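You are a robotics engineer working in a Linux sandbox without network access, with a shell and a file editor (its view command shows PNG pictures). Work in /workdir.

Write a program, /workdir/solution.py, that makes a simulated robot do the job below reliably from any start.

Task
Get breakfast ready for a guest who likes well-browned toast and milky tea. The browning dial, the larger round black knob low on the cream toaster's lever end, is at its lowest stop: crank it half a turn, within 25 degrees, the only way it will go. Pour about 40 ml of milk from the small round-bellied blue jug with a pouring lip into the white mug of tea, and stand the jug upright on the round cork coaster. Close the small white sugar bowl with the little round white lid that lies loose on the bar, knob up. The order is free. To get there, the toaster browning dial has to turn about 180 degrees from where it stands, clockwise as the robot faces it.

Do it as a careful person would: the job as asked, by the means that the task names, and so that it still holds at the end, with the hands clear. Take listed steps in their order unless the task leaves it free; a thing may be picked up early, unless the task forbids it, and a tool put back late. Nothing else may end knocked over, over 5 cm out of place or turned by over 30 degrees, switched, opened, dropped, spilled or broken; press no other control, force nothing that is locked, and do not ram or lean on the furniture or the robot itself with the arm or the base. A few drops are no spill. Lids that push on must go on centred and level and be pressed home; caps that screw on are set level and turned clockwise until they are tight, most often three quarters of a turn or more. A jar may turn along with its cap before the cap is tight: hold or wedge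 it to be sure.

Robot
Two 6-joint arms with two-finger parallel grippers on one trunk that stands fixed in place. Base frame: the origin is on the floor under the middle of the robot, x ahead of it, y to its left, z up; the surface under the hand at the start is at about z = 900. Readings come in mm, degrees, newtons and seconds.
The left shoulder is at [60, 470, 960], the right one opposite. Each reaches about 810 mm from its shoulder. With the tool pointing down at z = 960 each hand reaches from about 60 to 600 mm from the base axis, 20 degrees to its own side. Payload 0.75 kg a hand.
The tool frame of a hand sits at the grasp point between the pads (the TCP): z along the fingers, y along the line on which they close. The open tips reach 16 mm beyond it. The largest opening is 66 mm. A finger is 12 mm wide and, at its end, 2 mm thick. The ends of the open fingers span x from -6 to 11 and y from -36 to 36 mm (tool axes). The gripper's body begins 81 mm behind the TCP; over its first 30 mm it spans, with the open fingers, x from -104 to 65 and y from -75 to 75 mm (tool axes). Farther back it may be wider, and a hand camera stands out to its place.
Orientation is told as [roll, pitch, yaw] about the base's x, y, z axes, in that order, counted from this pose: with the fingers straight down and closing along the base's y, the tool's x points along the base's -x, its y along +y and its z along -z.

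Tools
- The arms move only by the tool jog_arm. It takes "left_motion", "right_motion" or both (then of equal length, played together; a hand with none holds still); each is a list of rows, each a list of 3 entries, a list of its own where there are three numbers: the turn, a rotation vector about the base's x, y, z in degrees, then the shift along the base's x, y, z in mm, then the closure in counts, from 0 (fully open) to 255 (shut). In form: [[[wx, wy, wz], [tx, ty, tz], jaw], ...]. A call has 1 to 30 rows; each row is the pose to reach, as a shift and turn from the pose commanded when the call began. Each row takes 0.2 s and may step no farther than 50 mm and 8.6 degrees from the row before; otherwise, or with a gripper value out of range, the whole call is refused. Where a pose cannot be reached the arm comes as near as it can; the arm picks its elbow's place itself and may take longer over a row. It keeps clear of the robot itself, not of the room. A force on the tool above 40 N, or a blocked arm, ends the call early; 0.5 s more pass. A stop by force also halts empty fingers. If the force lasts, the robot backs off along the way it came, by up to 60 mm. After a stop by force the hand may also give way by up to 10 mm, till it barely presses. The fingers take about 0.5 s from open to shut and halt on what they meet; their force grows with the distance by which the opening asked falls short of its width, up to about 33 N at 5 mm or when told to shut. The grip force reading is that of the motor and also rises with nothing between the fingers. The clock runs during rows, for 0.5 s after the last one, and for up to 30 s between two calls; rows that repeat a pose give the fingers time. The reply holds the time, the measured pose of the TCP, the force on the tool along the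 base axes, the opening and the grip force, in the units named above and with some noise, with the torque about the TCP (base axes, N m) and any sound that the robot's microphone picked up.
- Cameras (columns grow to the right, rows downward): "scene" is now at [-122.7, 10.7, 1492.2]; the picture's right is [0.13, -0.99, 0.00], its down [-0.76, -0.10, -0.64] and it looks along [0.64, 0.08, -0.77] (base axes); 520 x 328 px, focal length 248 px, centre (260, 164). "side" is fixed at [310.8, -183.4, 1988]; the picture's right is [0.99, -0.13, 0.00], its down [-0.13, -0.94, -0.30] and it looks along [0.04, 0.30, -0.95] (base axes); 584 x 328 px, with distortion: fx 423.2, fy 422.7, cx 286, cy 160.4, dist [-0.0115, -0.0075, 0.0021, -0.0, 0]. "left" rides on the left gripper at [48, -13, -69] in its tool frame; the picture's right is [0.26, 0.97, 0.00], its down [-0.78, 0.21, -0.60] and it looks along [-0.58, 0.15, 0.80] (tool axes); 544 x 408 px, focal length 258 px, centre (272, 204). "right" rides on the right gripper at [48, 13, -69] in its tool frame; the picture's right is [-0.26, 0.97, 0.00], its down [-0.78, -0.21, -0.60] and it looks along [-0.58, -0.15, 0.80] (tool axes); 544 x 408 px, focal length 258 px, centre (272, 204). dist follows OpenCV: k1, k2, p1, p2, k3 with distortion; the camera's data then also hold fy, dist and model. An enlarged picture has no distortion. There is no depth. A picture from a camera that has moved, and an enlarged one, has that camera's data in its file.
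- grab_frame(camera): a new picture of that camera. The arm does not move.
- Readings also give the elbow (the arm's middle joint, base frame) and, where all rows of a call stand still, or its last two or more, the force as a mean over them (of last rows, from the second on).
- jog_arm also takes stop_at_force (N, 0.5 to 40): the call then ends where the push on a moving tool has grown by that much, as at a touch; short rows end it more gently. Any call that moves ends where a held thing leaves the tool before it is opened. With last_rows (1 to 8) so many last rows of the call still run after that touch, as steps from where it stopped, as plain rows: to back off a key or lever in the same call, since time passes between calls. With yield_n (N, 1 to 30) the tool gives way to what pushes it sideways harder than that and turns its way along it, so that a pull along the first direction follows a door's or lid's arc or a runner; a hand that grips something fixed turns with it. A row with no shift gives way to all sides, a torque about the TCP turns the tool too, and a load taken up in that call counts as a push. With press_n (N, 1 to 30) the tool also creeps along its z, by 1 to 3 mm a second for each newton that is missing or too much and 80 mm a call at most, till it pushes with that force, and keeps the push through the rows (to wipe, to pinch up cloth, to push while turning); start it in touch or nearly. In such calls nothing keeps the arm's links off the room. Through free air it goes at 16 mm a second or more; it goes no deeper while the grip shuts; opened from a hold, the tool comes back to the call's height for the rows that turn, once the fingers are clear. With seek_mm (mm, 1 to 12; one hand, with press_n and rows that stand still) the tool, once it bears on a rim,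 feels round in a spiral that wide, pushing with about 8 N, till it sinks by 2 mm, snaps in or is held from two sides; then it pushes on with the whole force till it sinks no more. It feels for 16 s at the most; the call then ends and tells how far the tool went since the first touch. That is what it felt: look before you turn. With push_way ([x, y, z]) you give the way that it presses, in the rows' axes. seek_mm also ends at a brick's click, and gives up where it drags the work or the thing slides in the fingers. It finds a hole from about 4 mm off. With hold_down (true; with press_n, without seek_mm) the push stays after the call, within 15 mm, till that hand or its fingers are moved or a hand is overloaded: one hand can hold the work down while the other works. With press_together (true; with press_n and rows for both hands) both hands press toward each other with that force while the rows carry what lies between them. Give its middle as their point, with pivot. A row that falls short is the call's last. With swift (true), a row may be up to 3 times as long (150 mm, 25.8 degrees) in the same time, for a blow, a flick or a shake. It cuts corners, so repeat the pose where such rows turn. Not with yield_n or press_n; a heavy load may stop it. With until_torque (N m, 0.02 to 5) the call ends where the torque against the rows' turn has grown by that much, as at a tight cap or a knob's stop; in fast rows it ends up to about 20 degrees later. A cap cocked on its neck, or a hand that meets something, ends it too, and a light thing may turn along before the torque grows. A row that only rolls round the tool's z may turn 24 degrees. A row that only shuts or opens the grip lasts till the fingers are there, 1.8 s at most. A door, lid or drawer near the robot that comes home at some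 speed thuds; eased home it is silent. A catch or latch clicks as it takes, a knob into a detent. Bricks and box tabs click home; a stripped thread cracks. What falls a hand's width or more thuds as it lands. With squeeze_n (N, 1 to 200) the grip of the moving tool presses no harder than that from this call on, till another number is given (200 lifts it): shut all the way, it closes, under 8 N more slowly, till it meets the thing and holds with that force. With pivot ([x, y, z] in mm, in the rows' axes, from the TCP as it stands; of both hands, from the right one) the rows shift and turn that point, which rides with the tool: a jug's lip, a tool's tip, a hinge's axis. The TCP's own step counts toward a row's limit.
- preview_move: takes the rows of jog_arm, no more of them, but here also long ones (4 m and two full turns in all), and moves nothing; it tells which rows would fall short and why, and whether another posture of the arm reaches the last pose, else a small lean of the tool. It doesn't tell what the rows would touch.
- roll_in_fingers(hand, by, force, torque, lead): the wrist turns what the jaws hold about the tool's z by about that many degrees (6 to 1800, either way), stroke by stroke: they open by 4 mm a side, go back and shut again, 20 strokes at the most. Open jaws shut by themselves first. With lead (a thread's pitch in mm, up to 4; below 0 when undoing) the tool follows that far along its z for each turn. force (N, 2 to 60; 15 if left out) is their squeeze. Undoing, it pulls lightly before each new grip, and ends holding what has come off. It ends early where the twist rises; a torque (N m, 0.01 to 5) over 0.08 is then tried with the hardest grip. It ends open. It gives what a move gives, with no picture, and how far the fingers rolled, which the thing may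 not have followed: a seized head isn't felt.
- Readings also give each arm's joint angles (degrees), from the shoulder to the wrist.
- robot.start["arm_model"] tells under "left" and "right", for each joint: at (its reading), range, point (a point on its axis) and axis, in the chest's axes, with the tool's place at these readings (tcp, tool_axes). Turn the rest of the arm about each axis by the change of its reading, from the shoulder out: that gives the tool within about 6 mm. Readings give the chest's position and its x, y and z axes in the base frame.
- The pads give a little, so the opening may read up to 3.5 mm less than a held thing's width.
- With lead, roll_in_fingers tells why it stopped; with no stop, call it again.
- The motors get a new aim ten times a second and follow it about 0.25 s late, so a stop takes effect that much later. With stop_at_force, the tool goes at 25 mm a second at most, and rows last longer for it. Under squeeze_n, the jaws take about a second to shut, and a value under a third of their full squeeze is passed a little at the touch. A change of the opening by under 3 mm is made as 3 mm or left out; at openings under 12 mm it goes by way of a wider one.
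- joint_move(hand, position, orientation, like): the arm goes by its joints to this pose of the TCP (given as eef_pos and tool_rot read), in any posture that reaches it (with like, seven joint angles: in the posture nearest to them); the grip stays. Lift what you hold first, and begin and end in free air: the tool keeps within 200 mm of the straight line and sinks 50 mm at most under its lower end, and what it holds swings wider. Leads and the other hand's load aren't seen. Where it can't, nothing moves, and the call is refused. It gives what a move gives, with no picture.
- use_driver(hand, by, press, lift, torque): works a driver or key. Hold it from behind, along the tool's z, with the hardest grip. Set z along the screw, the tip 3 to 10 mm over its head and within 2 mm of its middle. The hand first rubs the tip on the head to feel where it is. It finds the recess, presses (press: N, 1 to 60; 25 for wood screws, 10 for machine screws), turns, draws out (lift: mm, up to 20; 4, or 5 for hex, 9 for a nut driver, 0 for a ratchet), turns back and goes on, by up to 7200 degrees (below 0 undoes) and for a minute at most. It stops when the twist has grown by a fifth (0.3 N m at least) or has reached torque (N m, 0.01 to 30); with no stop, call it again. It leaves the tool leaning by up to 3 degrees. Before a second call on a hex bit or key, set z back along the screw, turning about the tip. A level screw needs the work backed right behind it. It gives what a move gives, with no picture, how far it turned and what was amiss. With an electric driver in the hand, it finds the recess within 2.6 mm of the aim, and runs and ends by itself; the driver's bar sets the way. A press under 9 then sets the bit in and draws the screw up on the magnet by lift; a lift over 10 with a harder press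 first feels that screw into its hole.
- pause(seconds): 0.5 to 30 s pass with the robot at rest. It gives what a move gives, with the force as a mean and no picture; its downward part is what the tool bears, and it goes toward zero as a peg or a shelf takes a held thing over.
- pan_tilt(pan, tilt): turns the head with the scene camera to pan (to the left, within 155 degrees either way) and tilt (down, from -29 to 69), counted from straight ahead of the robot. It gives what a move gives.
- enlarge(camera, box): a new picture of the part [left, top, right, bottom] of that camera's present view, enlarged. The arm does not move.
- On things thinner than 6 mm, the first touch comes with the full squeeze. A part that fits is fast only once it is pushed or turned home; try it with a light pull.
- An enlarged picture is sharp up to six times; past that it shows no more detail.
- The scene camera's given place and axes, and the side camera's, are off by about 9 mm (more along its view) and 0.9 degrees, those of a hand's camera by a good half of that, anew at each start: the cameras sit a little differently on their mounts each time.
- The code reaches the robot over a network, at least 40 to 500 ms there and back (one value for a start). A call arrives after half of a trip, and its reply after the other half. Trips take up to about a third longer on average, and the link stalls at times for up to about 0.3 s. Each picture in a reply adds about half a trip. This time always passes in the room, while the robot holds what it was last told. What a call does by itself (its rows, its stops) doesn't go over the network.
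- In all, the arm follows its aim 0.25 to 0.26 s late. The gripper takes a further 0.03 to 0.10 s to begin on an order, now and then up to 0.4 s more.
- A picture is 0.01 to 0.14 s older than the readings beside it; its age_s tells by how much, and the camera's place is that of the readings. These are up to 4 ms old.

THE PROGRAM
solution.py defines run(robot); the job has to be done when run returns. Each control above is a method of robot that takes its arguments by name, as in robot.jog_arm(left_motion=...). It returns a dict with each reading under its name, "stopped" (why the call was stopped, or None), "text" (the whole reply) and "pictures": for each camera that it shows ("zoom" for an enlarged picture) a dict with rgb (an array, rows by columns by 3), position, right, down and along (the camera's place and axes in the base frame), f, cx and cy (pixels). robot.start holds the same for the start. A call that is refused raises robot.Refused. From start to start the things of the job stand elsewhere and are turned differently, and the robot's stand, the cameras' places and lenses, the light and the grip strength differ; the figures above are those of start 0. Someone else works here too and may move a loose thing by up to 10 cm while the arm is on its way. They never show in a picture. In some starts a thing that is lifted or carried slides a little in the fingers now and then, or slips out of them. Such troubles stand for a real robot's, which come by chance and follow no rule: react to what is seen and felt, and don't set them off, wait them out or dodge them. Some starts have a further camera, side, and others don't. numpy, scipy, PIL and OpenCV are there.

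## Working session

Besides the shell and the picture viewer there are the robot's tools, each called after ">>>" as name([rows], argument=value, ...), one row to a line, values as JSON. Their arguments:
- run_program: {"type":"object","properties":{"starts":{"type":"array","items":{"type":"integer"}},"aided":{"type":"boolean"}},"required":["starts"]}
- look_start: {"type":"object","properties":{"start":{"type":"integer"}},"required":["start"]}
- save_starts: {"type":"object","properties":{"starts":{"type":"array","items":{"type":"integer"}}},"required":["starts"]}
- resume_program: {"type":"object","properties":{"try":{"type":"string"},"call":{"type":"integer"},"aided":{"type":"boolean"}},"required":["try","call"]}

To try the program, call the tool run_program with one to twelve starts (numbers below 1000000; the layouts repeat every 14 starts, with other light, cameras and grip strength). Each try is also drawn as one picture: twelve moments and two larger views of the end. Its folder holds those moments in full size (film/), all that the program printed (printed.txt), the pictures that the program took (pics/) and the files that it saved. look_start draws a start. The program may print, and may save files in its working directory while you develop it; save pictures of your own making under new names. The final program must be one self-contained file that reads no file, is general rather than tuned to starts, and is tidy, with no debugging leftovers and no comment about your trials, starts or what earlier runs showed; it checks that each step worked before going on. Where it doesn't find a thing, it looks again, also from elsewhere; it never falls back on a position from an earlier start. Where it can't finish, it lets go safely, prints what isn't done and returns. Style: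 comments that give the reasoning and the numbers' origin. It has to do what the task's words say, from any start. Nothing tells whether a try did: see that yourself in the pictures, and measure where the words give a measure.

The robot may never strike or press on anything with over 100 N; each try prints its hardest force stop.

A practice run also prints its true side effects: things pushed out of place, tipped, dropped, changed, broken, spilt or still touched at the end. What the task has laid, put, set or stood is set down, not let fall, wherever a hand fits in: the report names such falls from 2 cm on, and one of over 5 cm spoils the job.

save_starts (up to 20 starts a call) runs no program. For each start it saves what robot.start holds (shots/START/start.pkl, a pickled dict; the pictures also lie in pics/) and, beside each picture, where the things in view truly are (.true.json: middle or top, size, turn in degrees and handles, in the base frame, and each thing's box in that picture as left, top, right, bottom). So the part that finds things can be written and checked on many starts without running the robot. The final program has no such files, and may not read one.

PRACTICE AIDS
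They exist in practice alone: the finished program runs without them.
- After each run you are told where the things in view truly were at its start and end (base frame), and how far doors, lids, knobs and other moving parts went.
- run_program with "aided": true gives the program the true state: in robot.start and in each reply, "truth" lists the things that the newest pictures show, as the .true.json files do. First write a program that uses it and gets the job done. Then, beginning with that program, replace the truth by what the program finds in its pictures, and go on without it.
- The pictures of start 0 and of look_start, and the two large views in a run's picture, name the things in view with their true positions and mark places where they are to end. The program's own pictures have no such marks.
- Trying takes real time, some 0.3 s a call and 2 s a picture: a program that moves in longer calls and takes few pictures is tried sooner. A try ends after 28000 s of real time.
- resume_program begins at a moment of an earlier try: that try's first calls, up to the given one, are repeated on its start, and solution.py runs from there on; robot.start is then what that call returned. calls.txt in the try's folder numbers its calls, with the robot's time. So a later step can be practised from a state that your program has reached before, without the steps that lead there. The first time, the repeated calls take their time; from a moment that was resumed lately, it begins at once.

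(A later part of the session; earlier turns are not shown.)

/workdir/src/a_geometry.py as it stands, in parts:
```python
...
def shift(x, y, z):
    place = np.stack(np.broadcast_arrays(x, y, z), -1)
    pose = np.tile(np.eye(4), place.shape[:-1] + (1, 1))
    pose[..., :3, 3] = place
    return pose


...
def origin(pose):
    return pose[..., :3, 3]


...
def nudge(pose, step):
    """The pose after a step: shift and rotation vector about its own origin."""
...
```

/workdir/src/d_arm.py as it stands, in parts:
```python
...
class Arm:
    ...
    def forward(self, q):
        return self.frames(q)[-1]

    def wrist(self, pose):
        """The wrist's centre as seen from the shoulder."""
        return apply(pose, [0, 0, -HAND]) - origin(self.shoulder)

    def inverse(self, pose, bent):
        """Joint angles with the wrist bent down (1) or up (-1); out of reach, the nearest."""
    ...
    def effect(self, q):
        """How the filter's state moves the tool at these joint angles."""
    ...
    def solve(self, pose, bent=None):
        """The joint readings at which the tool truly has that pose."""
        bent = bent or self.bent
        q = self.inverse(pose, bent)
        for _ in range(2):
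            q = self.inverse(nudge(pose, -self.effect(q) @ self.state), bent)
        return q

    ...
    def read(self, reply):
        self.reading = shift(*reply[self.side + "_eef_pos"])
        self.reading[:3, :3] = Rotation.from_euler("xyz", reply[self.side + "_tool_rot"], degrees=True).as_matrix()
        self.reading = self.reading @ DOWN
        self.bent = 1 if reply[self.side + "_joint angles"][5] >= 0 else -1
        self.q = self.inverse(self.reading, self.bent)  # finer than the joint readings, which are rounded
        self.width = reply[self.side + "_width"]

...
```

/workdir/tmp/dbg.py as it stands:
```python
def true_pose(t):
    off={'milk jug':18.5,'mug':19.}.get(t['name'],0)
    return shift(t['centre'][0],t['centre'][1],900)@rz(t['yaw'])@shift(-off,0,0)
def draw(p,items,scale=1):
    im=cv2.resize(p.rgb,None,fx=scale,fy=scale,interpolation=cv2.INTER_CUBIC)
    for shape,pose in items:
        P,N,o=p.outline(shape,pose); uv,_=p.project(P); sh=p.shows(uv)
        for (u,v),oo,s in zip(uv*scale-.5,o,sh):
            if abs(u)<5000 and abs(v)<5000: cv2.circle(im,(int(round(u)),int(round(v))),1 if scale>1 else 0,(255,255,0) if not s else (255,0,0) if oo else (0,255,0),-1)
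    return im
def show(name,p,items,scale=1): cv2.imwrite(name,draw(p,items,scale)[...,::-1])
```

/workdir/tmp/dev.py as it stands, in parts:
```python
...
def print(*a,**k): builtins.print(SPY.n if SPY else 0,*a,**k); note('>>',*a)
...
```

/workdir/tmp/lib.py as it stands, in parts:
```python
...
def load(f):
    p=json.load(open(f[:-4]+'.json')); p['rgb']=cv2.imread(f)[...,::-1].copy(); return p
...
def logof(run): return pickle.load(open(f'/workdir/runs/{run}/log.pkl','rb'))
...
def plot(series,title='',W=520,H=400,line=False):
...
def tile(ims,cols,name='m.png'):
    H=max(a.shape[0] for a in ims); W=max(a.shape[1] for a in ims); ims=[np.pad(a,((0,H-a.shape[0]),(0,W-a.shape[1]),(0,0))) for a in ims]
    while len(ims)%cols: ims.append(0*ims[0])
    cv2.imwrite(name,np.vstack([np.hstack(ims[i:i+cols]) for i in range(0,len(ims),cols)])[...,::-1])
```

```bash
cd /workdir && cat tmp/lib.py tmp/h1.py tmp/h8.py; sed -n 1,400p runs/011_start5/detail.txt | grep -v "fit plain" | head -120 | cut -c1-200
```

```text
import sys, json, glob, pickle, time
for _f in sorted(glob.glob('/workdir/src/[a-y]_*.py')): exec(compile(open(_f).read(),_f,'exec'))
np.set_printoptions(suppress=True,linewidth=200,precision=2)
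def load(f):
    p=json.load(open(f[:-4]+'.json')); p['rgb']=cv2.imread(f)[...,::-1].copy(); return p
def truth(s):
    T={}
    for f in glob.glob(f'/workdir/shots/{s%14}/pics/*.true.json'):
        for t in json.load(open(f))['things']: T.setdefault(t['name'],t)
    return T
exec(open('/workdir/tmp/dbg.py').read())
def logof(run): return pickle.load(open(f'/workdir/runs/{run}/log.pkl','rb'))
def fits(L,name=None):
    calls={e[1]:e for e in L if e[0]=='call'}
    for e in L:
        if e[0]=='fit' and name in (None,e[2]):
            pics=calls[e[1]][4]['pictures']
            if not pics: continue
            d=list(pics.values())[0]; p=Picture(d,e[4]); p.hidden=np.unpackbits(e[5])[:p.hidden.size].reshape(p.hidden.shape)
            yield e[1],p,e[6],e[7],e[8],e[9]
def plot(series,title='',W=520,H=400,line=False):
    im=np.full((H,W,3),255,np.uint8); X=np.concatenate([s[0] for s in series]); Y=np.concatenate([s[1] for s in series])
    x0,x1,y0,y1=X.min(),X.max()+1e-6,Y.min(),Y.max()+1e-6
    f=lambda x,y:(int(45+(x-x0)/(x1-x0)*(W-60)),int(H-25-(y-y0)/(y1-y0)*(H-45)))
    def ticks(a,b):
        st=10**np.floor(np.log10((b-a)/4)); st*=[1,2,5,10][np.searchsorted([1.5,3,7],(b-a)/5/st)]; return np.arange(np.ceil(a/st),b/st)*st
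    for t in ticks(x0,x1): cv2.line(im,f(t,y0),f(t,y1),(225,)*3); cv2.putText(im,'%g'%t,(f(t,y0)[0]-10,H-8),0,.38,(0,0,0))
    for t in ticks(y0,y1): cv2.line(im,f(x0,t),f(x1,t),(225,)*3); cv2.putText(im,'%.3g'%t,(3,f(x0,t)[1]+4),0,.38,(0,0,0))
    for x,y,c,fill in series:
        if line and len(x)>1: cv2.polylines(im,[np.array([f(a,b) for a,b in zip(x,y)])],False,c,1,cv2.LINE_AA)
        if fill is not None:
            for a,b in zip(x,y): cv2.circle(im,f(a,b),3,c,-1 if fill else 1,cv2.LINE_AA)
    cv2.putText(im,title,(60,14),0,.5,(0,0,0)); return im
def tile(ims,cols,name='m.png'):
    H=max(a.shape[0] for a in ims); W=max(a.shape[1] for a in ims); ims=[np.pad(a,((0,H-a.shape[0]),(0,W-a.shape[1]),(0,0))) for a in ims]
    while len(ims)%cols: ims.append(0*ims[0])
    cv2.imwrite(name,np.vstack([np.hstack(ims[i:i+cols]) for i in range(0,len(ims),cols)])[...,::-1])
from lib import *
def fake(s):
    class R: start=pickle.load(open(f'/workdir/shots/{s%14}/start.pkl','rb'))
    bar=Bar(R); T=truth(s)
    for t,n in zip(bar.things,('mug','milk jug','sugar bowl','toaster browning dial','sugar bowl lid','coaster')):
        t.pose=true_pose(T[n]) if t is not bar.toaster else shift(T[n]['centre'][0]+6,T[n]['centre'][1],900)
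    return bar
if __name__=='__main__':
  phi=np.arange(-50,61,10)
  print(phi)
  for s in (0,1,2,3,5,7):
    bar=fake(s); arm=bar.arms[0]
    for d in (25,30):
      tools=bar.toaster.pose@shift(0,0,38)@rx(phi)@shift(-2.5,0,1)@pointing(0,d)@shift(1.1,0,-16)
      for bent in (1,-1):
        q=arm.solve(tools,bent)
        print(s,d,bent,'slack',arm.slack(q).round().astype(int),'q4',q[:,3].round().astype(int),'q6',q[:,5].round().astype(int)[[0,5,-1]])
      c,r=arm.spheres(q); print('   floor',(c[:,:,2]-r-900).min(1).round())
from h1 import *
for s in map(int,sys.argv[1:]) if sys.argv[1:] else range(14):
    bar=fake(s); m=Milk(bar); out=[]; t0=time.time()
    for t in bar.things: t.seen=True
    for step in range(5):
        if m.enough() and apart(bar.jug.pose,bar.coaster.pose)<5: break
        P=m.places(); after,before=m.outlook(P)
        E=[m.effort_at(h,bar.jug.pose[None])[0] for h in m.holds]
        E2=[f+min(m.options(h,P,after,before)) if f<1000 else np.inf for h,f in zip(m.holds,E)]
        i=np.argmin(E2); h=m.holds[i]; now,later=m.options(h,P,after,before); po=now<later+1
        row=m.effort_at(h,P); k=(row+(after if po else before)).argmin()
        out.append(f"{h.arm.side[0]} {h.dip}/{h.aside} e{E[i]:.1f} "+("pour(%.1f az%d sk%d) "%m.best_pour(h) if po else "")+f"-> {origin(P[k]).round().astype(int)} e{row[k]:.1f}")
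        bar.jug.pose=P[k]
        if po: m.poured=40
    print(s,len(P)//24,'%.0fs'%(time.time()-t0),' | '.join(out),flush=True)
1 calibrate True [-1.5  3.5  5.  -0.1  0.   0. ]
3 calibrate True [-4.9  1.9 -2.7  0.1 -0.  -0.1]
12   fit BOWL head identify q0.72 s1.00 z0.6 [ 0.3 -1.1 -3.6 -0.   0.4 -0. ]
13   fit BOWL head identify q0.27 s1.00 z0.5 [-1.9 -3.6  1.2  0.3 -0.   0. ]
14   fit BOWL head identify q0.31 s1.00 z0.6 [ 2.7 -0.5 -4.8  0.1  0.3 -0. ]
15   fit PANEL head identify q0.74 s1.00 z0.4 [ 3.   2.3 -2.4 -0.   0.2  0. ]
16   fit PANEL head identify q0.36 s1.00 z0.4 [ 0.6 -2.6  1.6 -0.2  0.   0. ]
17   fit PANEL head identify q0.25 s1.00 z0.4 [ 1.  -3.   2.9 -0.  -0.  -0.1]
18   fit LID head identify q0.87 s1.00 z0.4 [-1.2  1.6 -1.6 -0.3  0.1 -0. ]
19   fit COASTER head identify q0.92 s1.00 z1.4 [  4.3   6.3 -13.3  -0.4   0.3   0. ]
19 begin ('mug', True, array([536.5, 117.3, 900. ])) ('jug', True, array([388.1, 178.8, 900. ])) ('sugar bowl', True, array([454.9, -36.2, 900. ])) ('toaster', True, array([504.5, 348.4, 900. ])) ('li
19 plan ((-30, 30, 5), 'left', -1)
22 travel left [-0.7 -0.6 -1.1 -0.   0.3  0.1] clear 54.0
23 set_jaw 100 40.1
24   fit PANEL hand sight q0.86 s1.00 z3.2 [ 43.6 -15.6   5.9   1.9  -0.8  -3.1]
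26   fit PANEL hand sight q1.00 s0.91 z0.7 [-2.4 -2.2  0.4 -0.1 -0.1 -0.5]
28   fit PANEL hand sight q0.97 s0.93 z0.4 [ 0.  -0.7  0.5 -0.  -0.1 -0.2]
28 read_mark -1 0
30   fit PANEL hand sight q0.98 s0.78 z0.6 [-1.8 -1.7 -1.3  0.1  0.4 -0.1]
32   fit PANEL hand sight q0.98 s0.71 z0.5 [-0.2 -0.   0.3  0.2  0.  -0. ]
34 settle [ 1.  -0.4 -0.2] [-0.2  0.2  0.4]
35 set_jaw 255 23.1
36 ['heard: click']
37 set_jaw 100 40.1
39   fit PANEL hand sight q0.97 s0.70 z0.9 [ 1.9  2.2  0.9 -0.3 -0.2 -0.6]
39 read_mark 60 61
41   fit PANEL hand sight q0.98 s0.75 z0.5 [-1.3 -1.6 -0.4  0.1  0.2 -0.1]
43   fit PANEL hand sight q0.98 s0.70 z0.3 [-0.2 -0.   0.   0.1 -0.1  0. ]
43 settle [ 1.1 -0.4 -0.3] [-0.   0.1  0. ]
44 set_jaw 255 23.5
45 ['heard: click']
46 set_jaw 100 40.5
48   fit PANEL hand sight q0.99 s0.70 z0.6 [ 1.3  1.6  0.2 -0.2 -0.1 -0.2]
48 read_mark 120 121
50   fit PANEL hand sight q0.99 s0.76 z0.4 [-1.  -1.4 -0.2  0.1  0.1  0. ]
52   fit PANEL hand sight q0.98 s0.70 z0.4 [ 0.2 -0.1  0.2  0.1 -0.   0. ]
52 settle [ 0.4 -1.  -0.4] [-0.2 -0.1  0. ]
53 set_jaw 255 23.5
54 ['heard: click']
55 set_jaw 100 40.5
57   fit PANEL hand sight q0.98 s0.70 z0.5 [ 1.2  1.3 -0.2 -0.3 -0.1 -0.1]
57 read_mark 180 181
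60 set_jaw 0 66.0
63 travel left [ 0.5  1.3 -1.4  0.1  0.4  0.3] clear 236.0
67   fit BOWL head identify q0.50 s1.00 z0.3 [ 0.6 -0.3  0.1 -0.   0.2 -0. ]
71   fit BOWL head identify q0.56 s1.00 z0.7 [-3.6 -0.4 -0.7  0.1  0.2 -0. ]
72   fit BOWL head identify q0.34 s1.00 z0.8 [-2.6  2.6 -1.   0.1 -0.3  0. ]
73   fit BOWL head identify q0.07 s0.18 z1.1 [-1.2  6.7  0.1 -0.1 -0.   0. ]
74   fit PANEL head identify q0.66 s1.00 z1.0 [-2.5 -1.9 -0.4  0.4  0.4  0.5]
75   fit LID head identify q0.72 s1.00 z0.3 [ 0.8 -0.3 -0.2 -0.   0.2  0. ]
76   fit COASTER head identify q0.58 s1.00 z0.3 [-0.2  0.1 -0.6 -0.1  0.1 -0. ]
76 update ('mug', True, array([537.7, 117.1, 900. ])) ('jug', True, array([388.7, 178.7, 900. ])) ('sugar bowl', True, array([455.8, -36.4, 900. ])) ('toaster', True, array([503.9, 347.7, 900. ])) ('l
78   fit MUG head confirm q0.71 s1.00 z1.0 [ 0.1 -0.   0.4  0.1  0.7 -0.1]
78   tea 67.5
78 measure True 67.5 ml 0.0 tilt 42.0
78 >> take jug left [388.7 178.7] dip 45 aside -47
81 travel left [-0.3 -0.8 -2.6  0.1 -0.   0.2] clear 67.0
82   fit JUG hand sight q0.81 s0.60 z1.3 [-6.7 -3.  -0.2  0.1  0.4 -0.3]
83 settle [-0.5 -0.2  0. ] [-0.3  0.1  0.2]
84   fit JUG hand sight q0.95 s0.63 z0.7 [-1.4 -0.7 -0.4 -0.1 -0.  -1.2]
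85 settle [-0.1  0.5 -0.2] [-0.2 -0.   0.1]
86   fit JUG hand sight q0.96 s0.43 z0.4 [-0.2 -0.3 -0.4 -0.   0.1 -0.6]
88 settle [-0.1  0.6 -1. ] [-0.7  0.1  0.8]
89 set_jaw 255 59.2
90   fit JUG hand check_grip q0.96 s0.40 z0.3 [-0.6 -0.5  0.2 -0.2  0.1 -0.4]
92   fit JUG hand check_grip q0.95 s0.40 z0.0 [ 0.  -0.1  0.  -0.  -0.  -0.1]
92 grip vs plan [-0.8  0.3 -0.8  0.6 -0.4  1. ]
92 >> pour [  1.3  60.  -10. ]
93 >> STOPPED stopped in row 13 (left hand): the held thing left the tool; the commanded pose is now the measured one
93 ['heard: thud']
93 >> Trouble with the milk: the left arm was stopped: stopped in row 13 (left hand): the held thing left the tool; the commanded pose is now the measured one.
94 set_jaw 100 40.1
95 set_jaw 0 66.0
98 travel left [ 0.8 -0.1 -0.8  0.   0.1  0.1] clear 233.0
108   fit BOWL head identify q0.41 s1.00 z0.3 [ 0.1 -0.3 -0.5 -0.1  0.1 -0. ]
109   fit BOWL head identify q0.48 s1.00 z0.5 [-1.8 -0.6 -0.6  0.1  0.2 -0. ]
110   fit BOWL head identify q0.11 s0.19 z1.0 [ 2.6  4.9  0.8 -0.   0.  -0. ]
111   fit BOWL head identify q0.25 s1.00 z0.6 [-3.1 -0.4 -0.2  0.  -0.2  0. ]
112   fit PANEL head identify q0.68 s1.00 z0.9 [-0.1  0.2  0.2  0.5  0.4  0.1]
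113   fit LID head identify q0.72 s1.00 z0.3 [ 0.3 -0.1 -0.3 -0.1  0.2  0. ]
114   fit COASTER head identify q0.55 s1.00 z0.4 [ 0.8  0.6 -0.5 -0.1  0.1 -0. ]
114 update ('mug', True, array([539. , 117.3, 900. ])) ('jug', False, array([396.2, 169.6, 900. ])) ('sugar bowl', False, array([455.8, -36.4, 900. ])) ('toaster', True, array([504., 348., 900.])) ('l
142 >> Trouble with the milk: a move of the left arm was refused: it found no way there; nothing moved.
152   fit BOWL head identify q0.43 s1.00 z0.4 [ 1.9 -0.4  0.2  0.   0.2 -0. ]
153   fit BOWL head identify q0.06 s0.22 z1.5 [ 3.4  7.9  1.2 -0.1  0.   0. ]
154   fit BOWL head identify q0.44 s1.00 z0.5 [-1.8 -0.7 -0.4  0.1  0.1 -0. ]
155   fit BOWL head identify q0.22 s1.00 z0.6 [-2.8 -2.  -0.2  0.1 -0.1 -0. ]
156   fit PANEL head identify q0.68 s1.00 z0.9 [-0.  -0.2  0.1  0.5  0.4  0.1]
157   fit LID head identify q0.73 s1.00 z0.3 [ 0.2 -0.1 -0.3 -0.1  0.2  0. ]
158   fit COASTER head identify q0.60 s1.00 z0.3 [ 1.1  0.5 -0.  -0.1  0.1 -0. ]
158 update ('mug', True, array([538.9, 117.3, 900. ])) ('jug', False, array([396.2, 169.6, 900. ])) ('sugar bowl', False, array([455.8, -36.4, 900. ])) ('toaster', True, array([504.1, 347.9, 900. ])) 
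186 >> Trouble with the milk: a move of the left arm was refused: it found no way there; nothing moved.
196   fit BOWL head identify q0.44 s1.00 z0.5 [ 1.7 -0.4  0.   0.   0.3  0. ]
197   fit BOWL head identify q0.03 s0.17 z1.0 [ 3.1  4.8  0.9 -0.   0.  -0. ]
198   fit BOWL head identify q0.43 s1.00 z0.5 [-1.8 -0.5 -0.5  0.1  0.2 -0. ]
199   fit BOWL head identify q0.21 s1.00 z0.5 [-3.  -0.7 -0.4  0.  -0.1  0. ]
200   fit PANEL head identify q0.66 s1.00 z0.9 [-0.2 -0.1  0.1  0.5  0.3  0.1]
201   fit LID head identify q0.71 s1.00 z0.3 [ 0.1 -0.  -0.2 -0.1  0.2  0. ]
202   fit COASTER head identify q0.59 s1.00 z0.3 [ 0.1  0.2 -0.4 -0.1  0.1 -0. ]
202 update ('mug', True, array([538.7, 117.2, 900. ])) ('jug', False, array([396.2, 169.6, 900. ])) ('sugar bowl', False, array([455.8, -36.4, 900. ])) ('toaster', True, array([504.1, 347.8, 900. ])) 
230 >> Trouble with the milk: a move of the left arm was refused: it found no way there; nothing moved.
240   fit BOWL head identify q0.41 s1.00 z0.3 [-0.1 -0.3 -0.5 -0.1  0.1  0. ]
241   fit BOWL head identify q0.29 s1.00 z0.4 [-2.1  0.2 -0.4  0.   0.  -0. ]
242   fit BOWL head identify q0.11 s0.18 z1.2 [ 1.   6.8  0.6 -0.1  0.  -0. ]
243   fit BOWL head identify q0.46 s1.00 z0.4 [-1.7 -0.8 -0.5  0.1  0.1 -0. ]
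244   fit PANEL head identify q0.68 s1.00 z0.9 [-0.1 -0.   0.2  0.5  0.4 -0. ]
245   fit LID head identify q0.72 s1.00 z0.3 [ 0.4 -0.2 -0.3 -0.1  0.2  0. ]
246   fit COASTER head identify q0.62 s1.00 z0.2 [ 0.2  0.1 -0.2 -0.1  0.1 -0. ]
246 update ('mug', True, array([538.8, 117.2, 900. ])) ('jug', False, array([396.2, 169.6, 900. ])) ('sugar bowl', False, array([455.8, -36.4, 900. ])) ('toaster', True, array([504.1, 347.9, 900. ])) 
274 >> Trouble with the milk: a move of the left arm was refused: it found no way there; nothing moved.
284   fit BOWL head identify q0.43 s1.00 z0.5 [ 1.7 -0.4 -0.  -0.   0.3  0. ]
285   fit BOWL head identify q0.08 s0.07 z0.1 [-0.3  0.7 -0.1 -0.  -0.  -0. ]
286   fit BOWL head identify q0.44 s1.00 z1.0 [-5.4 -0.7 -1.1  0.1  0.2 -0. ]
287   fit BOWL head identify q0.20 s1.00 z0.5 [-2.9 -0.8 -0.4  0.  -0.1 -0. ]
288   fit PANEL head identify q0.67 s1.00 z0.9 [-0.1 -0.   0.1  0.5  0.4 -0.1]
289   fit LID head identify q0.71 s1.00 z0.3 [ 0.3 -0.2 -0.3 -0.   0.2 -0. ]
290   fit COASTER head identify q0.59 s1.00 z0.3 [ 0.   0.1 -0.4 -0.1  0.1  0. ]
290 update ('mug', True, array([538.9, 117.4, 900. ])) ('jug', False, array([396.2, 169.6, 900. ])) ('sugar bowl', False, array([455.8, -36.4, 900. ])) ('toaster', True, array([504.1, 347.9, 900. ])) 
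318 >> Trouble with the milk: a move of the left arm was refused: it found no way there; nothing moved.
328   fit BOWL head identify q0.46 s1.00 z0.6 [ 2.  -0.4 -0.7 -0.   0.3 -0. ]
```

```bash
cd /workdir && cat tmp/lagv.py tmp/dbg.py; grep -n "" runs/011_start9/detail.txt | grep -v "fit " | sed -n 1,90p | cut -c1-190
```

```text
from lib import *
def lags(run):
    L=pickle.load(open(f'/workdir/runs/{run}/log.pkl','rb')); s=int(run.split('start')[1])
    class R: start=pickle.load(open(f'/workdir/shots/{s%14}/start.pkl','rb'))
    A={h:Arm(R,h) for h in ('left','right')}; cmd={}; out=[]
    for e in L:
        if e[0]!='call': continue
        _,n,name,k,r=e
        if name=='joint_move':
            h=k['hand']; P=shift(*k['position']); P[:3,:3]=Rotation.from_euler('xyz',k['orientation'],degrees=True).as_matrix(); cmd[h]=P@DOWN
        elif name=='jog_arm':
            h='left' if 'left_motion' in k else 'right'; row=k[h+'_motion'][-1]
            if h not in cmd: continue
            cmd[h]=nudge(cmd[h],row[1]+row[0])
        else: continue
        a=A[h]; q0=a.q; a.read(r); aim=a.inverse(cmd[h],a.bent); out.append((n,h,len(k.get(h+'_motion',[])),a.q,a.q-q0,a.q-aim,norm(a.wrist(a.reading)[:2]),r[h+"_force"]))
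    return out
if __name__=='__main__':
  for n,h,rows,q,dq,lag,o,F in lags(sys.argv[1]):
    if int(sys.argv[2])<=n<=int(sys.argv[3]): print(n,rows,'q',q[1:3].round(1),'dq',dq.round(1),'lag',lag.round(1),int(o))
def true_pose(t):
    off={'milk jug':18.5,'mug':19.}.get(t['name'],0)
    return shift(t['centre'][0],t['centre'][1],900)@rz(t['yaw'])@shift(-off,0,0)
def draw(p,items,scale=1):
    im=cv2.resize(p.rgb,None,fx=scale,fy=scale,interpolation=cv2.INTER_CUBIC)
    for shape,pose in items:
        P,N,o=p.outline(shape,pose); uv,_=p.project(P); sh=p.shows(uv)
        for (u,v),oo,s in zip(uv*scale-.5,o,sh):
            if abs(u)<5000 and abs(v)<5000: cv2.circle(im,(int(round(u)),int(round(v))),1 if scale>1 else 0,(255,255,0) if not s else (255,0,0) if oo else (0,255,0),-1)
    return im
def show(name,p,items,scale=1): cv2.imwrite(name,draw(p,items,scale)[...,::-1])
1:1 calibrate True [-2.   2.1  4.8  0.1  0.  -0. ]
2:3 calibrate True [ 2.7  2.8 -5.5 -0.1 -0.   0.1]
9:15 begin ('mug', True, array([ 534. , -140.8,  900. ])) ('jug', True, array([523.9,  63. , 900. ])) ('sugar bowl', True, array([ 312.2, -110.7,  900. ])) ('toaster', True, array([551.3, 24
10:15 plan ((-30, 30, 0), 'left', -1)
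11:18 travel left [-1.  -1.5  0.5  0.2 -0.   0.1] clear 54.0
12:19 set_jaw 100 40.0
16:24 read_mark 359 0
19:30 settle [ 1.2  0.5 -1.1] [-0.1  0.7 -0.2]
20:31 set_jaw 255 23.2
21:32 ['heard: click']
22:33 set_jaw 100 40.2
24:35 read_mark 60 61
27:43 settle [ 1.  -0.3 -0.9] [-0.4  0.4 -0. ]
28:44 set_jaw 255 23.1
29:45 ['heard: click']
30:46 set_jaw 100 40.0
32:48 read_mark 120 121
35:52 settle [ 0.6 -0.6  0.3] [-0.2 -0.1  0. ]
36:53 set_jaw 255 22.9
37:54 ['heard: click']
38:55 set_jaw 100 40.0
40:57 read_mark 179 181
41:60 set_jaw 0 66.0
42:63 travel left [-0.5  1.6 -0.5  0.1  0.3  0.5] clear 297.0
49:70 update ('mug', True, array([ 534.5, -141.5,  900. ])) ('jug', True, array([524.3,  62.4, 900. ])) ('sugar bowl', True, array([ 312.2, -111.2,  900. ])) ('toaster', True, array([550.1, 
51:72   tea 68.25
52:72 measure True 68.25 ml 0.0 tilt 42.0
53:72 >> take jug right [524.3  62.4] dip 25 aside -22
54:75 travel right [ 0.1  3.   2.1  0.1 -0.1  0.3] clear 50.0
56:79 settle [-0.3  0.2 -0.5] [ 0.6  0.9 -0.1]
58:83 settle [ 1.1  0.2 -1. ] [-0.   0.5  0. ]
60:88 settle [-0.1  0.1 -0. ] [ 0.3  0.2 -0.7]
61:89 set_jaw 255 58.5
64:92 grip vs plan [-0.4 -0.1 -0.6 -0.5  0.1 -0.1]
65:92 >> pour [  1.2 120.  -10. ]
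66:93 travel right [-0.3 -1.5  1.9 -0.5 -0.8  0.1] clear 41.0
69:97 travel right [ 0.9  0.3  1.2 -0.2 -0.4 -0.1] clear 40.0
73:101   tea 68.5
74:101 measure True 68.25 ml 0.9 tilt 42.0
75:105 settle [ 0.5 -0.2 -1.9] [-0.3 -0.1 -0.7]
79:112   tea 68.75
80:112 measure True 68.25 ml 1.8 tilt 49.5
84:118   tea 68.75
85:118 measure True 68.25 ml 1.8 tilt 55.3
89:124   tea 71.25
90:124 measure True 68.25 ml 10.8 tilt 60.5
94:130   tea 77.75
95:130 measure True 68.25 ml 34.3 tilt 65.4
99:136   tea 79.25
100:136 measure True 68.25 ml 39.7 tilt 66.4
101:139 travel right [ 0.4 -0.1 -1.5 -0.6  0.2 -0. ] clear 76.0
102:139 >> poured 39.7 tilt 66.4
104:142 travel right [-1.2  0.3 -1.9 -0.2 -0.1 -0.2] clear 28.0
108:147 >> STOPPED stopped in row 4 (right hand): the force on the tool passed its limit at 40 N (the readings are from after the stop); the commanded pose is now the measured one
109:147 >> Trouble with the milk: the right arm was stopped: stopped in row 4 (right hand): the force on the tool passed its limit at 40 N (the readings are from after the stop); the command
111:150 travel right [-0.2 -1.5 -5.3 -0.1  0.8 -0.2] clear 81.0
112:155 settle [-0.4  1.3 -1.4] [0.1 0.4 0. ]
113:157 touch_down [ 1.8 -1.  -1.2  0.3 -0.5 -0. ]
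114:158 set_jaw 0 66.0
115:162 travel right [-0.4  0.4 -1.   0.   0.2  0. ] clear 296.0
122:169 update ('mug', True, array([ 534.6, -141.7,  900. ])) ('jug', True, array([524.1,  64.4, 900. ])) ('sugar bowl', True, array([ 312.3, -111.2,  900. ])) ('toaster', True, array([549.8
124:171   tea 78.5
125:171 measure True 68.25 ml 37.0 tilt 66.4
126:171 >> take jug left [524.1  64.4] dip 45 aside -47
127:174 travel left [-0.1 -1.7 -3.1  0.2 -0.1 -0.1] clear 66.0
129:176 settle [ 0.4 -0.8  0.2] [-0.2  0.2 -0.1]
131:182 settle [ 0.3 -0.4  0.9] [-0.1  0.1 -0. ]
133:188 settle [-1.9 -1.4  1.5] [-0.6  0.4  0.2]
134:189 set_jaw 255 60.2
137:192 grip vs plan [-0.2  1.3  2.9  0.2 -0.3  1.1]
138:195 travel left [ 0.2  2.8 -2.1  0.5 -0.6  0.1] clear 28.0
142:201 settle [-0.4 -0.9 -2.1] [ 0.  -0.1  0. ]
143:203 touch_down [ 0.7  0.2  0.1 -0.6 -0.5  0.7]
144:204 set_jaw 0 66.0
145:208 travel left [-0.3  1.7 -0.5  0.1 -0.   0.2] clear 278.0
152:215 update ('mug', True, array([ 534.8, -141.8,  900. ])) ('jug', True, array([312.3, 223.3, 906. ])) ('sugar bowl', True, array([ 312.3, -111.2,  900. ])) ('toaster', True, array([549.8
154:217   tea 78.5
155:217 measure True 68.25 ml 37.0 tilt 66.4
156:217 plan right [70, 20, 50]
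157:217 >> take lid right [ 443.4 -307.2] dip 70 aside -160
158:220 travel right [-0.1  0.2 -0.8 -0.   0.1 -0. ] clear 106.0
160:227 settle [ 1.4 -0.3 -2.5] [ 0.1 -0.1  0.9]
162:230 settle [ 1.1 -0.2 -1.2] [ 0.2 -0.4  0.1]
164:231 settle [ 0.8 -0.  -1.4] [ 0.1 -0.6  0.1]
165:232 set_jaw 255 18.4
168:235 grip vs plan [ 0.9  0.  -2.   0.2  0.4  0.1]
169:237 travel right [-0.   1.8  1.1 -0.1  0.   0. ] clear 19.0
175:248 settle [ 0.7  0.5 -2.6] [0.2 0.4 0. ]
176:250 touch_down [ 1.4  1.5 -0.5  0.5 -0.6 -0.1]
177:251 set_jaw 100 40.4
```

```bash
cd /workdir/tmp && cat > k1.py <<'E'
from lib import *
def rows(run):
    L=logof(run); s=int(run.split('start')[1])
    class R: start=pickle.load(open(f'/workdir/shots/{s%14}/start.pkl','rb'))
    A={h:Arm(R,h) for h in ('left','right')}; cmd={}
    for e in L:
        if e[0]!='call': continue
        _,n,name,k,r=e
        if name=='joint_move':
            h=k['hand']; P=shift(*k['position']); P[:3,:3]=Rotation.from_euler('xyz',k['orientation'],degrees=True).as_matrix(); cmd[h]=P@DOWN
        elif name=='jog_arm':
            h='left' if 'left_motion' in k else 'right'; row=k[h+'_motion'][-1]
            if h not in cmd: continue
            cmd[h]=nudge(cmd[h],row[1]+row[0])
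        else: continue
        a=A[h]; a.read(r)
        if r['stopped']: cmd.pop(h); print(run,n,'stopped',r[h+'_force'],a.q); continue
        aim=a.inverse(cmd[h],a.bent)
        J=a.effect(a.q)[:,:6].copy(); J[:3]=np.degrees(J[:3])/1000
        W=np.r_[r[h+'_force'],r[h+'_moment']]
        yield n,h,a.q,a.q-aim,J.T@W,W,norm(a.wrist(a.reading)),r[h+'_width'],a
if __name__=='__main__':
  D=[]
  for run in ('011_start0','011_start9','011_start11','010_start2'):
    for x in rows(run): D.append(x+(run,))
  lag=np.array([d[3] for d in D]); tau=np.array([d[4] for d in D])
  ims=[]
  for j in range(6):
    k=np.polyfit(lag[:,j],tau[:,j],1); print(j,k,np.std(tau[:,j]-np.polyval(k,lag[:,j])))
    ims.append(plot([(lag[:,j],tau[:,j],(0,0,255),True)],f'j{j}'))
  tile(ims,3)
  for d in sorted(D,key=lambda d:-norm(d[5][:3]))[:25]: print(d[-1],d[0],d[1],'F %.0f'%norm(d[5][:3]),d[5][:3],'span %.0f'%d[6],'q',d[2][1:3].round(),'lag',d[3][:3].round(1),d[7])
E
python3 k1.py
```

```text
011_start9 147 stopped [-12.6, -25.1, -4.5] [ 66.55  46.59  50.5   40.44  28.68 -47.61]
0 [0.75 0.04] 1.2754714313133324
1 [ 1.47 -1.15] 1.7878324761212963
2 [ 5.01 -1.58] 2.183214268721082
3 [ 0.17 -0.03] 0.4290145247902716
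4 [-0.1   0.11] 2.2602666182980586
5 [0. 0.] 0.07082995074831655
011_start11 236 right F 39 [30.1 22.7  8.9] span 592 q [40. 36.] lag [-0.2  3.3  0.4] 59.5
011_start11 109 right F 36 [27.4 22.5  4.6] span 582 q [40. 44.] lag [ 0.2  3.8 -0.4] 58.8
011_start11 197 right F 36 [-25.  -20.3 -15.3] span 594 q [41. 34.] lag [0.2 0.4 1.9] 59.5
011_start0 186 left F 35 [ 23.3 -24.5   9.5] span 575 q [30. 48.] lag [0.  3.5 0. ] 58.9
011_start0 166 left F 35 [ 22.8 -25.    7.6] span 579 q [31. 46.] lag [-0.3  3.4  0.2] 58.9
011_start11 129 right F 35 [-25.4 -19.7 -12.7] span 581 q [40. 44.] lag [0.3 0.8 1.2] 58.8
011_start9 139 right F 34 [30.7 12.4  8.6] span 567 q [26. 53.] lag [-0.1  3.7 -0.7] 58.5
011_start11 130 right F 34 [-24.1 -19.3 -14.5] span 592 q [40. 36.] lag [0.2 0.8 1.5] 58.8
011_start0 124 left F 34 [ 23.4 -23.5   7.7] span 573 q [30. 49.] lag [0.1 3.3 0.3] 58.9
011_start11 202 right F 34 [25.6 21.8  4.3] span 581 q [39. 44.] lag [-0.1  3.3  0.5] 59.5
011_start11 199 right F 34 [26.  20.9  5.1] span 582 q [39. 43.] lag [-0.1  3.5 -0.1] 59.5
011_start0 181 left F 34 [-19.9  21.2 -16.8] span 580 q [32. 45.] lag [-0.1  0.8  1. ] 58.9
011_start11 222 right F 33 [-24. -20. -12.] span 584 q [40. 42.] lag [-0.   0.9  1.1] 59.5
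011_start0 162 left F 33 [-20.7  20.1 -16.8] span 578 q [31. 46.] lag [-0.   0.6  1.2] 58.9
011_start0 163 left F 33 [-19.7  21.7 -15.5] span 580 q [32. 45.] lag [0.1 1.  0.5] 58.9
011_start11 175 right F 33 [-24.  -17.9 -13.9] span 591 q [37. 37.] lag [0.1 0.8 1.1] 59.5
011_start11 185 right F 33 [24.4 22.1  0.8] span 567 q [38. 53.] lag [-0.2  3.5  0.4] 59.5
011_start11 112 right F 33 [24.9 21.3  2.6] span 574 q [39. 49.] lag [-0.1  3.6 -0.1] 58.8
011_start11 135 right F 33 [19.  26.5 -0.4] span 564 q [39. 54.] lag [0.3 3.8 0.2] 58.8
011_start9 141 right F 32 [-16.  -27.6  -6.2] span 576 q [45. 47.] lag [-0.   0.8  1.2] 58.5
011_start11 192 right F 32 [-23.6 -18.4 -12. ] span 580 q [39. 45.] lag [0.1 0.8 1.3] 59.5
011_start0 168 left F 32 [ 21.7 -22.9   5.3] span 562 q [30. 55.] lag [-0.1  3.4 -0. ] 58.9
011_start9 142 right F 31 [-12.6 -27.8  -5.8] span 580 q [47. 45.] lag [-0.   0.8  1.2] 58.5
011_start9 102 right F 31 [28.4 11.4  4.3] span 553 q [26. 59.] lag [0.1 3.2 0.3] 58.6
011_start11 223 right F 31 [-23.3 -17.4 -10.1] span 584 q [40. 42.] lag [0.  1.  0.7] 59.5
```

```bash
cd /workdir/tmp && cat > k2.py <<'E'
from k1 import *
D=[]
for run in ('011_start0','011_start9','011_start11','010_start2'):
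    for x in rows(run): D.append(x+(run,))
F=np.array([d[5][:3] for d in D]); span=np.array([d[6] for d in D]); lag=np.array([d[3] for d in D]); held=np.array([55<d[7]<62 for d in D])
out=np.array([norm(d[8].wrist(d[8].forward(d[2]))[:2]) for d in D])
tout=np.array([norm((origin(d[8].forward(d[2]))-origin(d[8].shoulder))[:2]) for d in D])
Fn=norm(F,axis=1)
def ser(x): return [(x[held],Fn[held],(255,0,0),True),(x[~held],Fn[~held],(0,0,255),False)]
ims=[plot(ser(span),'F vs span'),plot(ser(out),'F vs wrist out'),plot(ser(tout),'F vs tool out'),plot(ser(lag[:,1]),'lag2'),plot(ser(lag[:,2]),'lag3')]
# damped inverse model
from scipy.optimize import least_squares
Js=[]
for d in D:
    J=d[8].effect(d[2])[:,:6].copy(); J[:3]=np.degrees(J[:3])/1000; Js.append(J)
Js=np.array(Js)
def model(p):
    tau=lag*p[:6]; tau[:,1]+=p[6]+p[7]*tout/1000+p[11]*held*tout/1000; tau[:,2]+=p[8]
    S=np.r_[1,1,1,[p[10]]*3]; J=Js*S[:,None]
    A=J@J.transpose(0,2,1)+p[9]**2*np.eye(6)
    return np.linalg.solve(A,J@tau[...,None])[:,:3,0]
r=least_squares(lambda p:(model(p)-F).ravel(),[3,3,3,.5,.5,.3,0,-5,0,.03,1,0],loss='soft_l1',f_scale=3)
print(r.x,np.std(r.fun)); ims.append(plot(ser(norm(model(r.x),axis=1)),'model'))
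tile(ims,3)
E
python3 k2.py
```

```text
011_start9 147 stopped [-12.6, -25.1, -4.5] [ 66.55  46.59  50.5   40.44  28.68 -47.61]
[ 1.24  2.56  3.73  0.57  1.12 -1.04  0.48 -5.24 -1.04  0.   -0.   -0.57] 4.822366210236285
```

View /workdir/tmp/m.png

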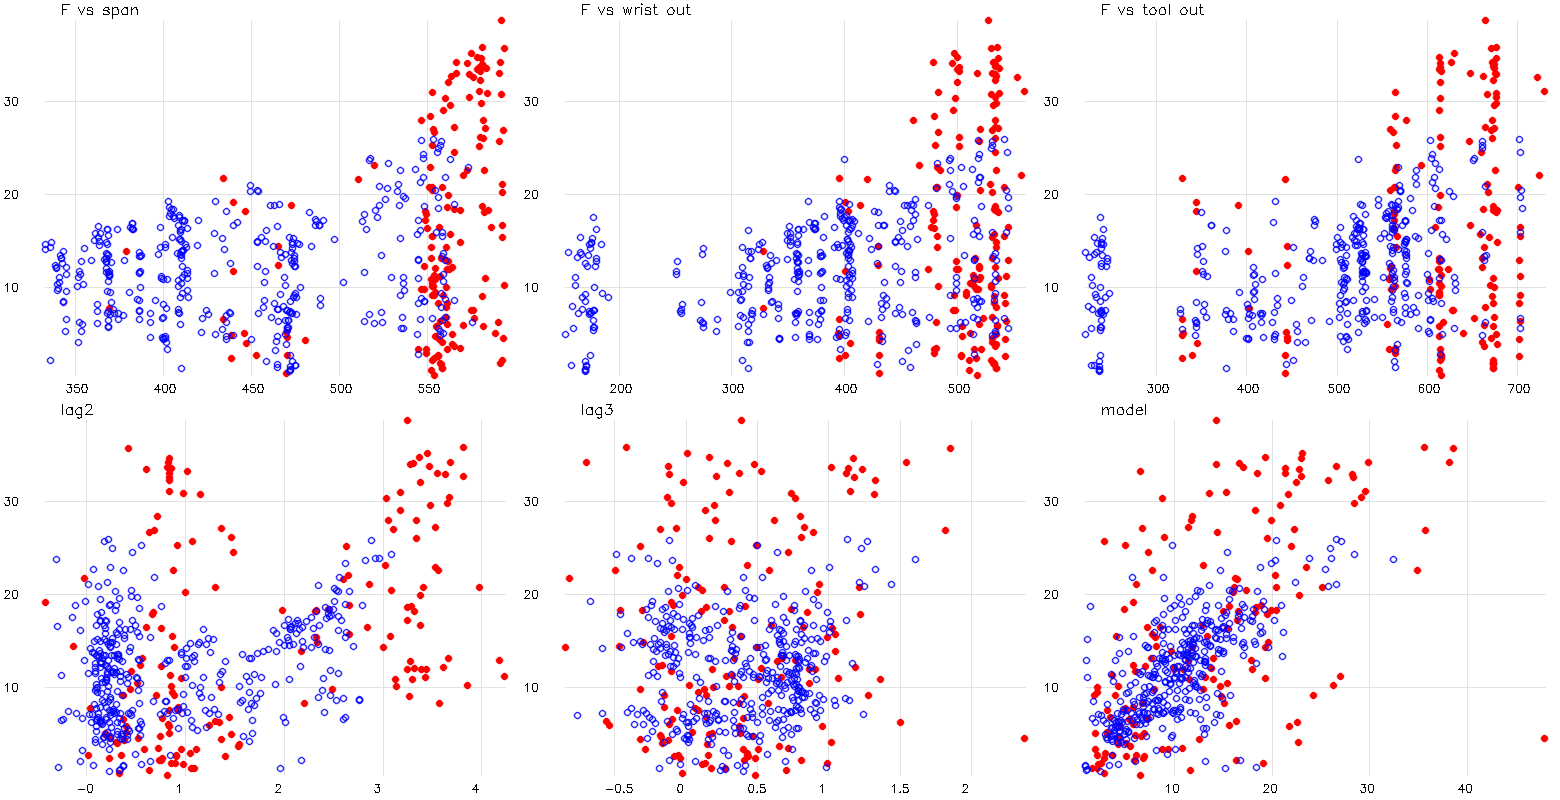

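```bash
cd /workdir/tmp && cat > k3.py <<'E'
from lib import *
L=logof('011_start5')
for e in L:
    if e[0]=='call' and 89<=e[1]<=94:
        r=e[4]; print(e[1],e[2],r['t'],r['left_eef_pos'],r['left_tool_rot'],r['left_width'],r['left_gripper_force'],r['left_force'],r['left_joint angles'])
        if e[1]==93:
            for row in e[3]['left_motion'][:16]: print('   ',np.round(row[0],1),np.round(row[1],1))
            print(r['text'][:900])
for run in ('011_start0','011_start9','011_start11'):
    L=logof(run)
    print(run,sorted({(h,e[4][h+'_width'],round(e[4][h+'_gripper_force'])) for e in L if e[0]=='call' for h in('left','right') if 55<e[4][h+'_width']<62})[::3], max(e[4][h+'_eef_pos'][2] for e in L if e[0]=='call' for h in('left','right') if 55<e[4][h+'_width']<62))
E
python3 k3.py
```

```text
89 jog_arm 119.8 [419.1, 174.4, 998.2] [0.9, -47.3, 40.6] 59.2 23.6 [4.0, -8.6, -0.5] [57.6, 23.9, 0.0, 80.9, -46.6, 86.7, 106.3]Traceback (most recent call last):
  File "/workdir/tmp/k3.py", line 5, in <module>
    r=e[4]; print(e[1],e[2],r['t'],r['left_eef_pos'],r['left_tool_rot'],r['left_width'],r['left_gripper_force'],r['left_force'],r['left_joint angles'])
                            ~^^^^^
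KeyError: 't'
```

```bash
cd /workdir/tmp && sed -i "s/if e\[0\]=='call' and 89<=e\[1\]<=94:/if e[0]=='call' and 89<=e[1]<=94 and 't' in e[4]:/; s/if e\[0\]=='call' for h/if e[0]=='call' and 't' in e[4] for h/g" k3.py && python3 k3.py
```

```text
89 jog_arm 119.8 [419.1, 174.4, 998.2] [0.9, -47.3, 40.6] 59.2 23.6 [4.0, -8.6, -0.5] [57.6, 23.9, 0.0, 80.9, -46.6, 86.7, 106.3]
91 jog_arm 121.9 [417.6, 174.8, 1015.6] [1.3, -46.9, 40.4] 59.2 23.5 [-0.1, 0.5, -12.0] [57.6, 22.9, 0.0, 78.8, -46.0, 88.9, 103.9]
93 jog_arm 126.4 [426.9, 172.0, 1168.5] [0.0, -45.9, 38.9] 0.0 18.5 [-1.0, 1.0, -0.2] [56.6, 25.4, 0.0, 44.8, -48.5, 107.6, 79.0]
    [-0.   0.1  0. ] [-0.4  0.3  5. ]
    [-0.1  0.3  0.1] [-1.3  0.8 14.3]
    [-0.1  0.2  0.3] [-1.8  2.1 29.3]
    [-0.   0.   0.4] [-1.9  3.8 44.6]
    [-0.1  0.1  0.6] [-2.5  5.2 59.3]
    [-0.   0.2  0.9] [-2.9  6.4 73.1]
    [0.9 0.9 1.1] [-1.7  4.9 78.9]
    [1.7 1.5 1.2] [-0.8  3.2 85.9]
    [1.6 1.6 1.4] [ -1.4   3.8 100.5]
    [1.5 1.6 1.6] [ -2.1   4.4 115.1]
    [1.4 1.8 1.8] [ -2.9   5.1 129.7]
    [ 1.   1.7 -1.1] [  5.6  -0.1 130.7]
    [ 1.1  1.7 -3.6] [ 13.5  -3.1 131. ]
    [ 1.3  1.6 -6.1] [ 21.3  -6.2 131.2]
    [ 1.4  1.6 -8.5] [ 28.9  -9.3 131.3]
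    [  1.6   1.6 -11. ] [ 36.2 -12.6 131.5]
t: 126.4
left_eef_pos: [426.9, 172.0, 1168.5]
left_tool_rot: [0.0, -45.9, 38.9]
left_force: [-1.0, 1.0, -0.2]
left_moment: [0.06, 0.12, 0.18]
left_width: 0.0
left_gripper_force: 18.5
left_joint angles: [56.6, 25.4, 0.0, 44.8, -48.5, 107.6, 79.0]
left_elbow: [160.2, 317.7, 1205.8]
right_eef_pos: [290.9, -519.8, 1212.1]
right_tool_rot: [0.0, -19.4, -10.0]
right_force: [0.9, 0.3, 0.1]
right_moment: [-0.02, -0.03, -0.01]
right_width: 66.0
right_gripper_force: 0.0
right_joint angles: [-13.1, -28.5, 0.0, 88.9, 1.1, 100.3, -2.8]
right_elbow: [-28.1, -449.0, 1252.1]
left joints allow a turn about the tool's z of: [250.0, -90.0]
chest position: [-0.0, -0.1, 960.1]
chest axes: [[1.0, 0.0, 0.0], [0.0, 1.0, 0.0], [0.0, 0.0, 1.0]]
head pan, tilt: [0.0, 42.1]
heard: thud
stopped in row 13 (left hand): the held thing left the tool; the commanded pose is now the measured one
94 jog_arm 127.9 [426.8, 172.0, 1168.4] [0.1, -45.9, 38.9] 40.1 0.1 [4.7, -6.8, 4.9] [56.6, 25.4, 0.0, 44.8, -48.5, 107.6, 79.0]
011_start0 [('left', 58.9, 32)] 1113.9
011_start9 [('left', 59.5, 31), ('left', 60.2, 33), ('right', 58.5, 33), ('right', 58.6, 34)] 1171.8
011_start11 [('left', 58.1, 32), ('right', 58.8, 32), ('right', 59.5, 32), ('right', 59.8, 33)] 1163.6
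```

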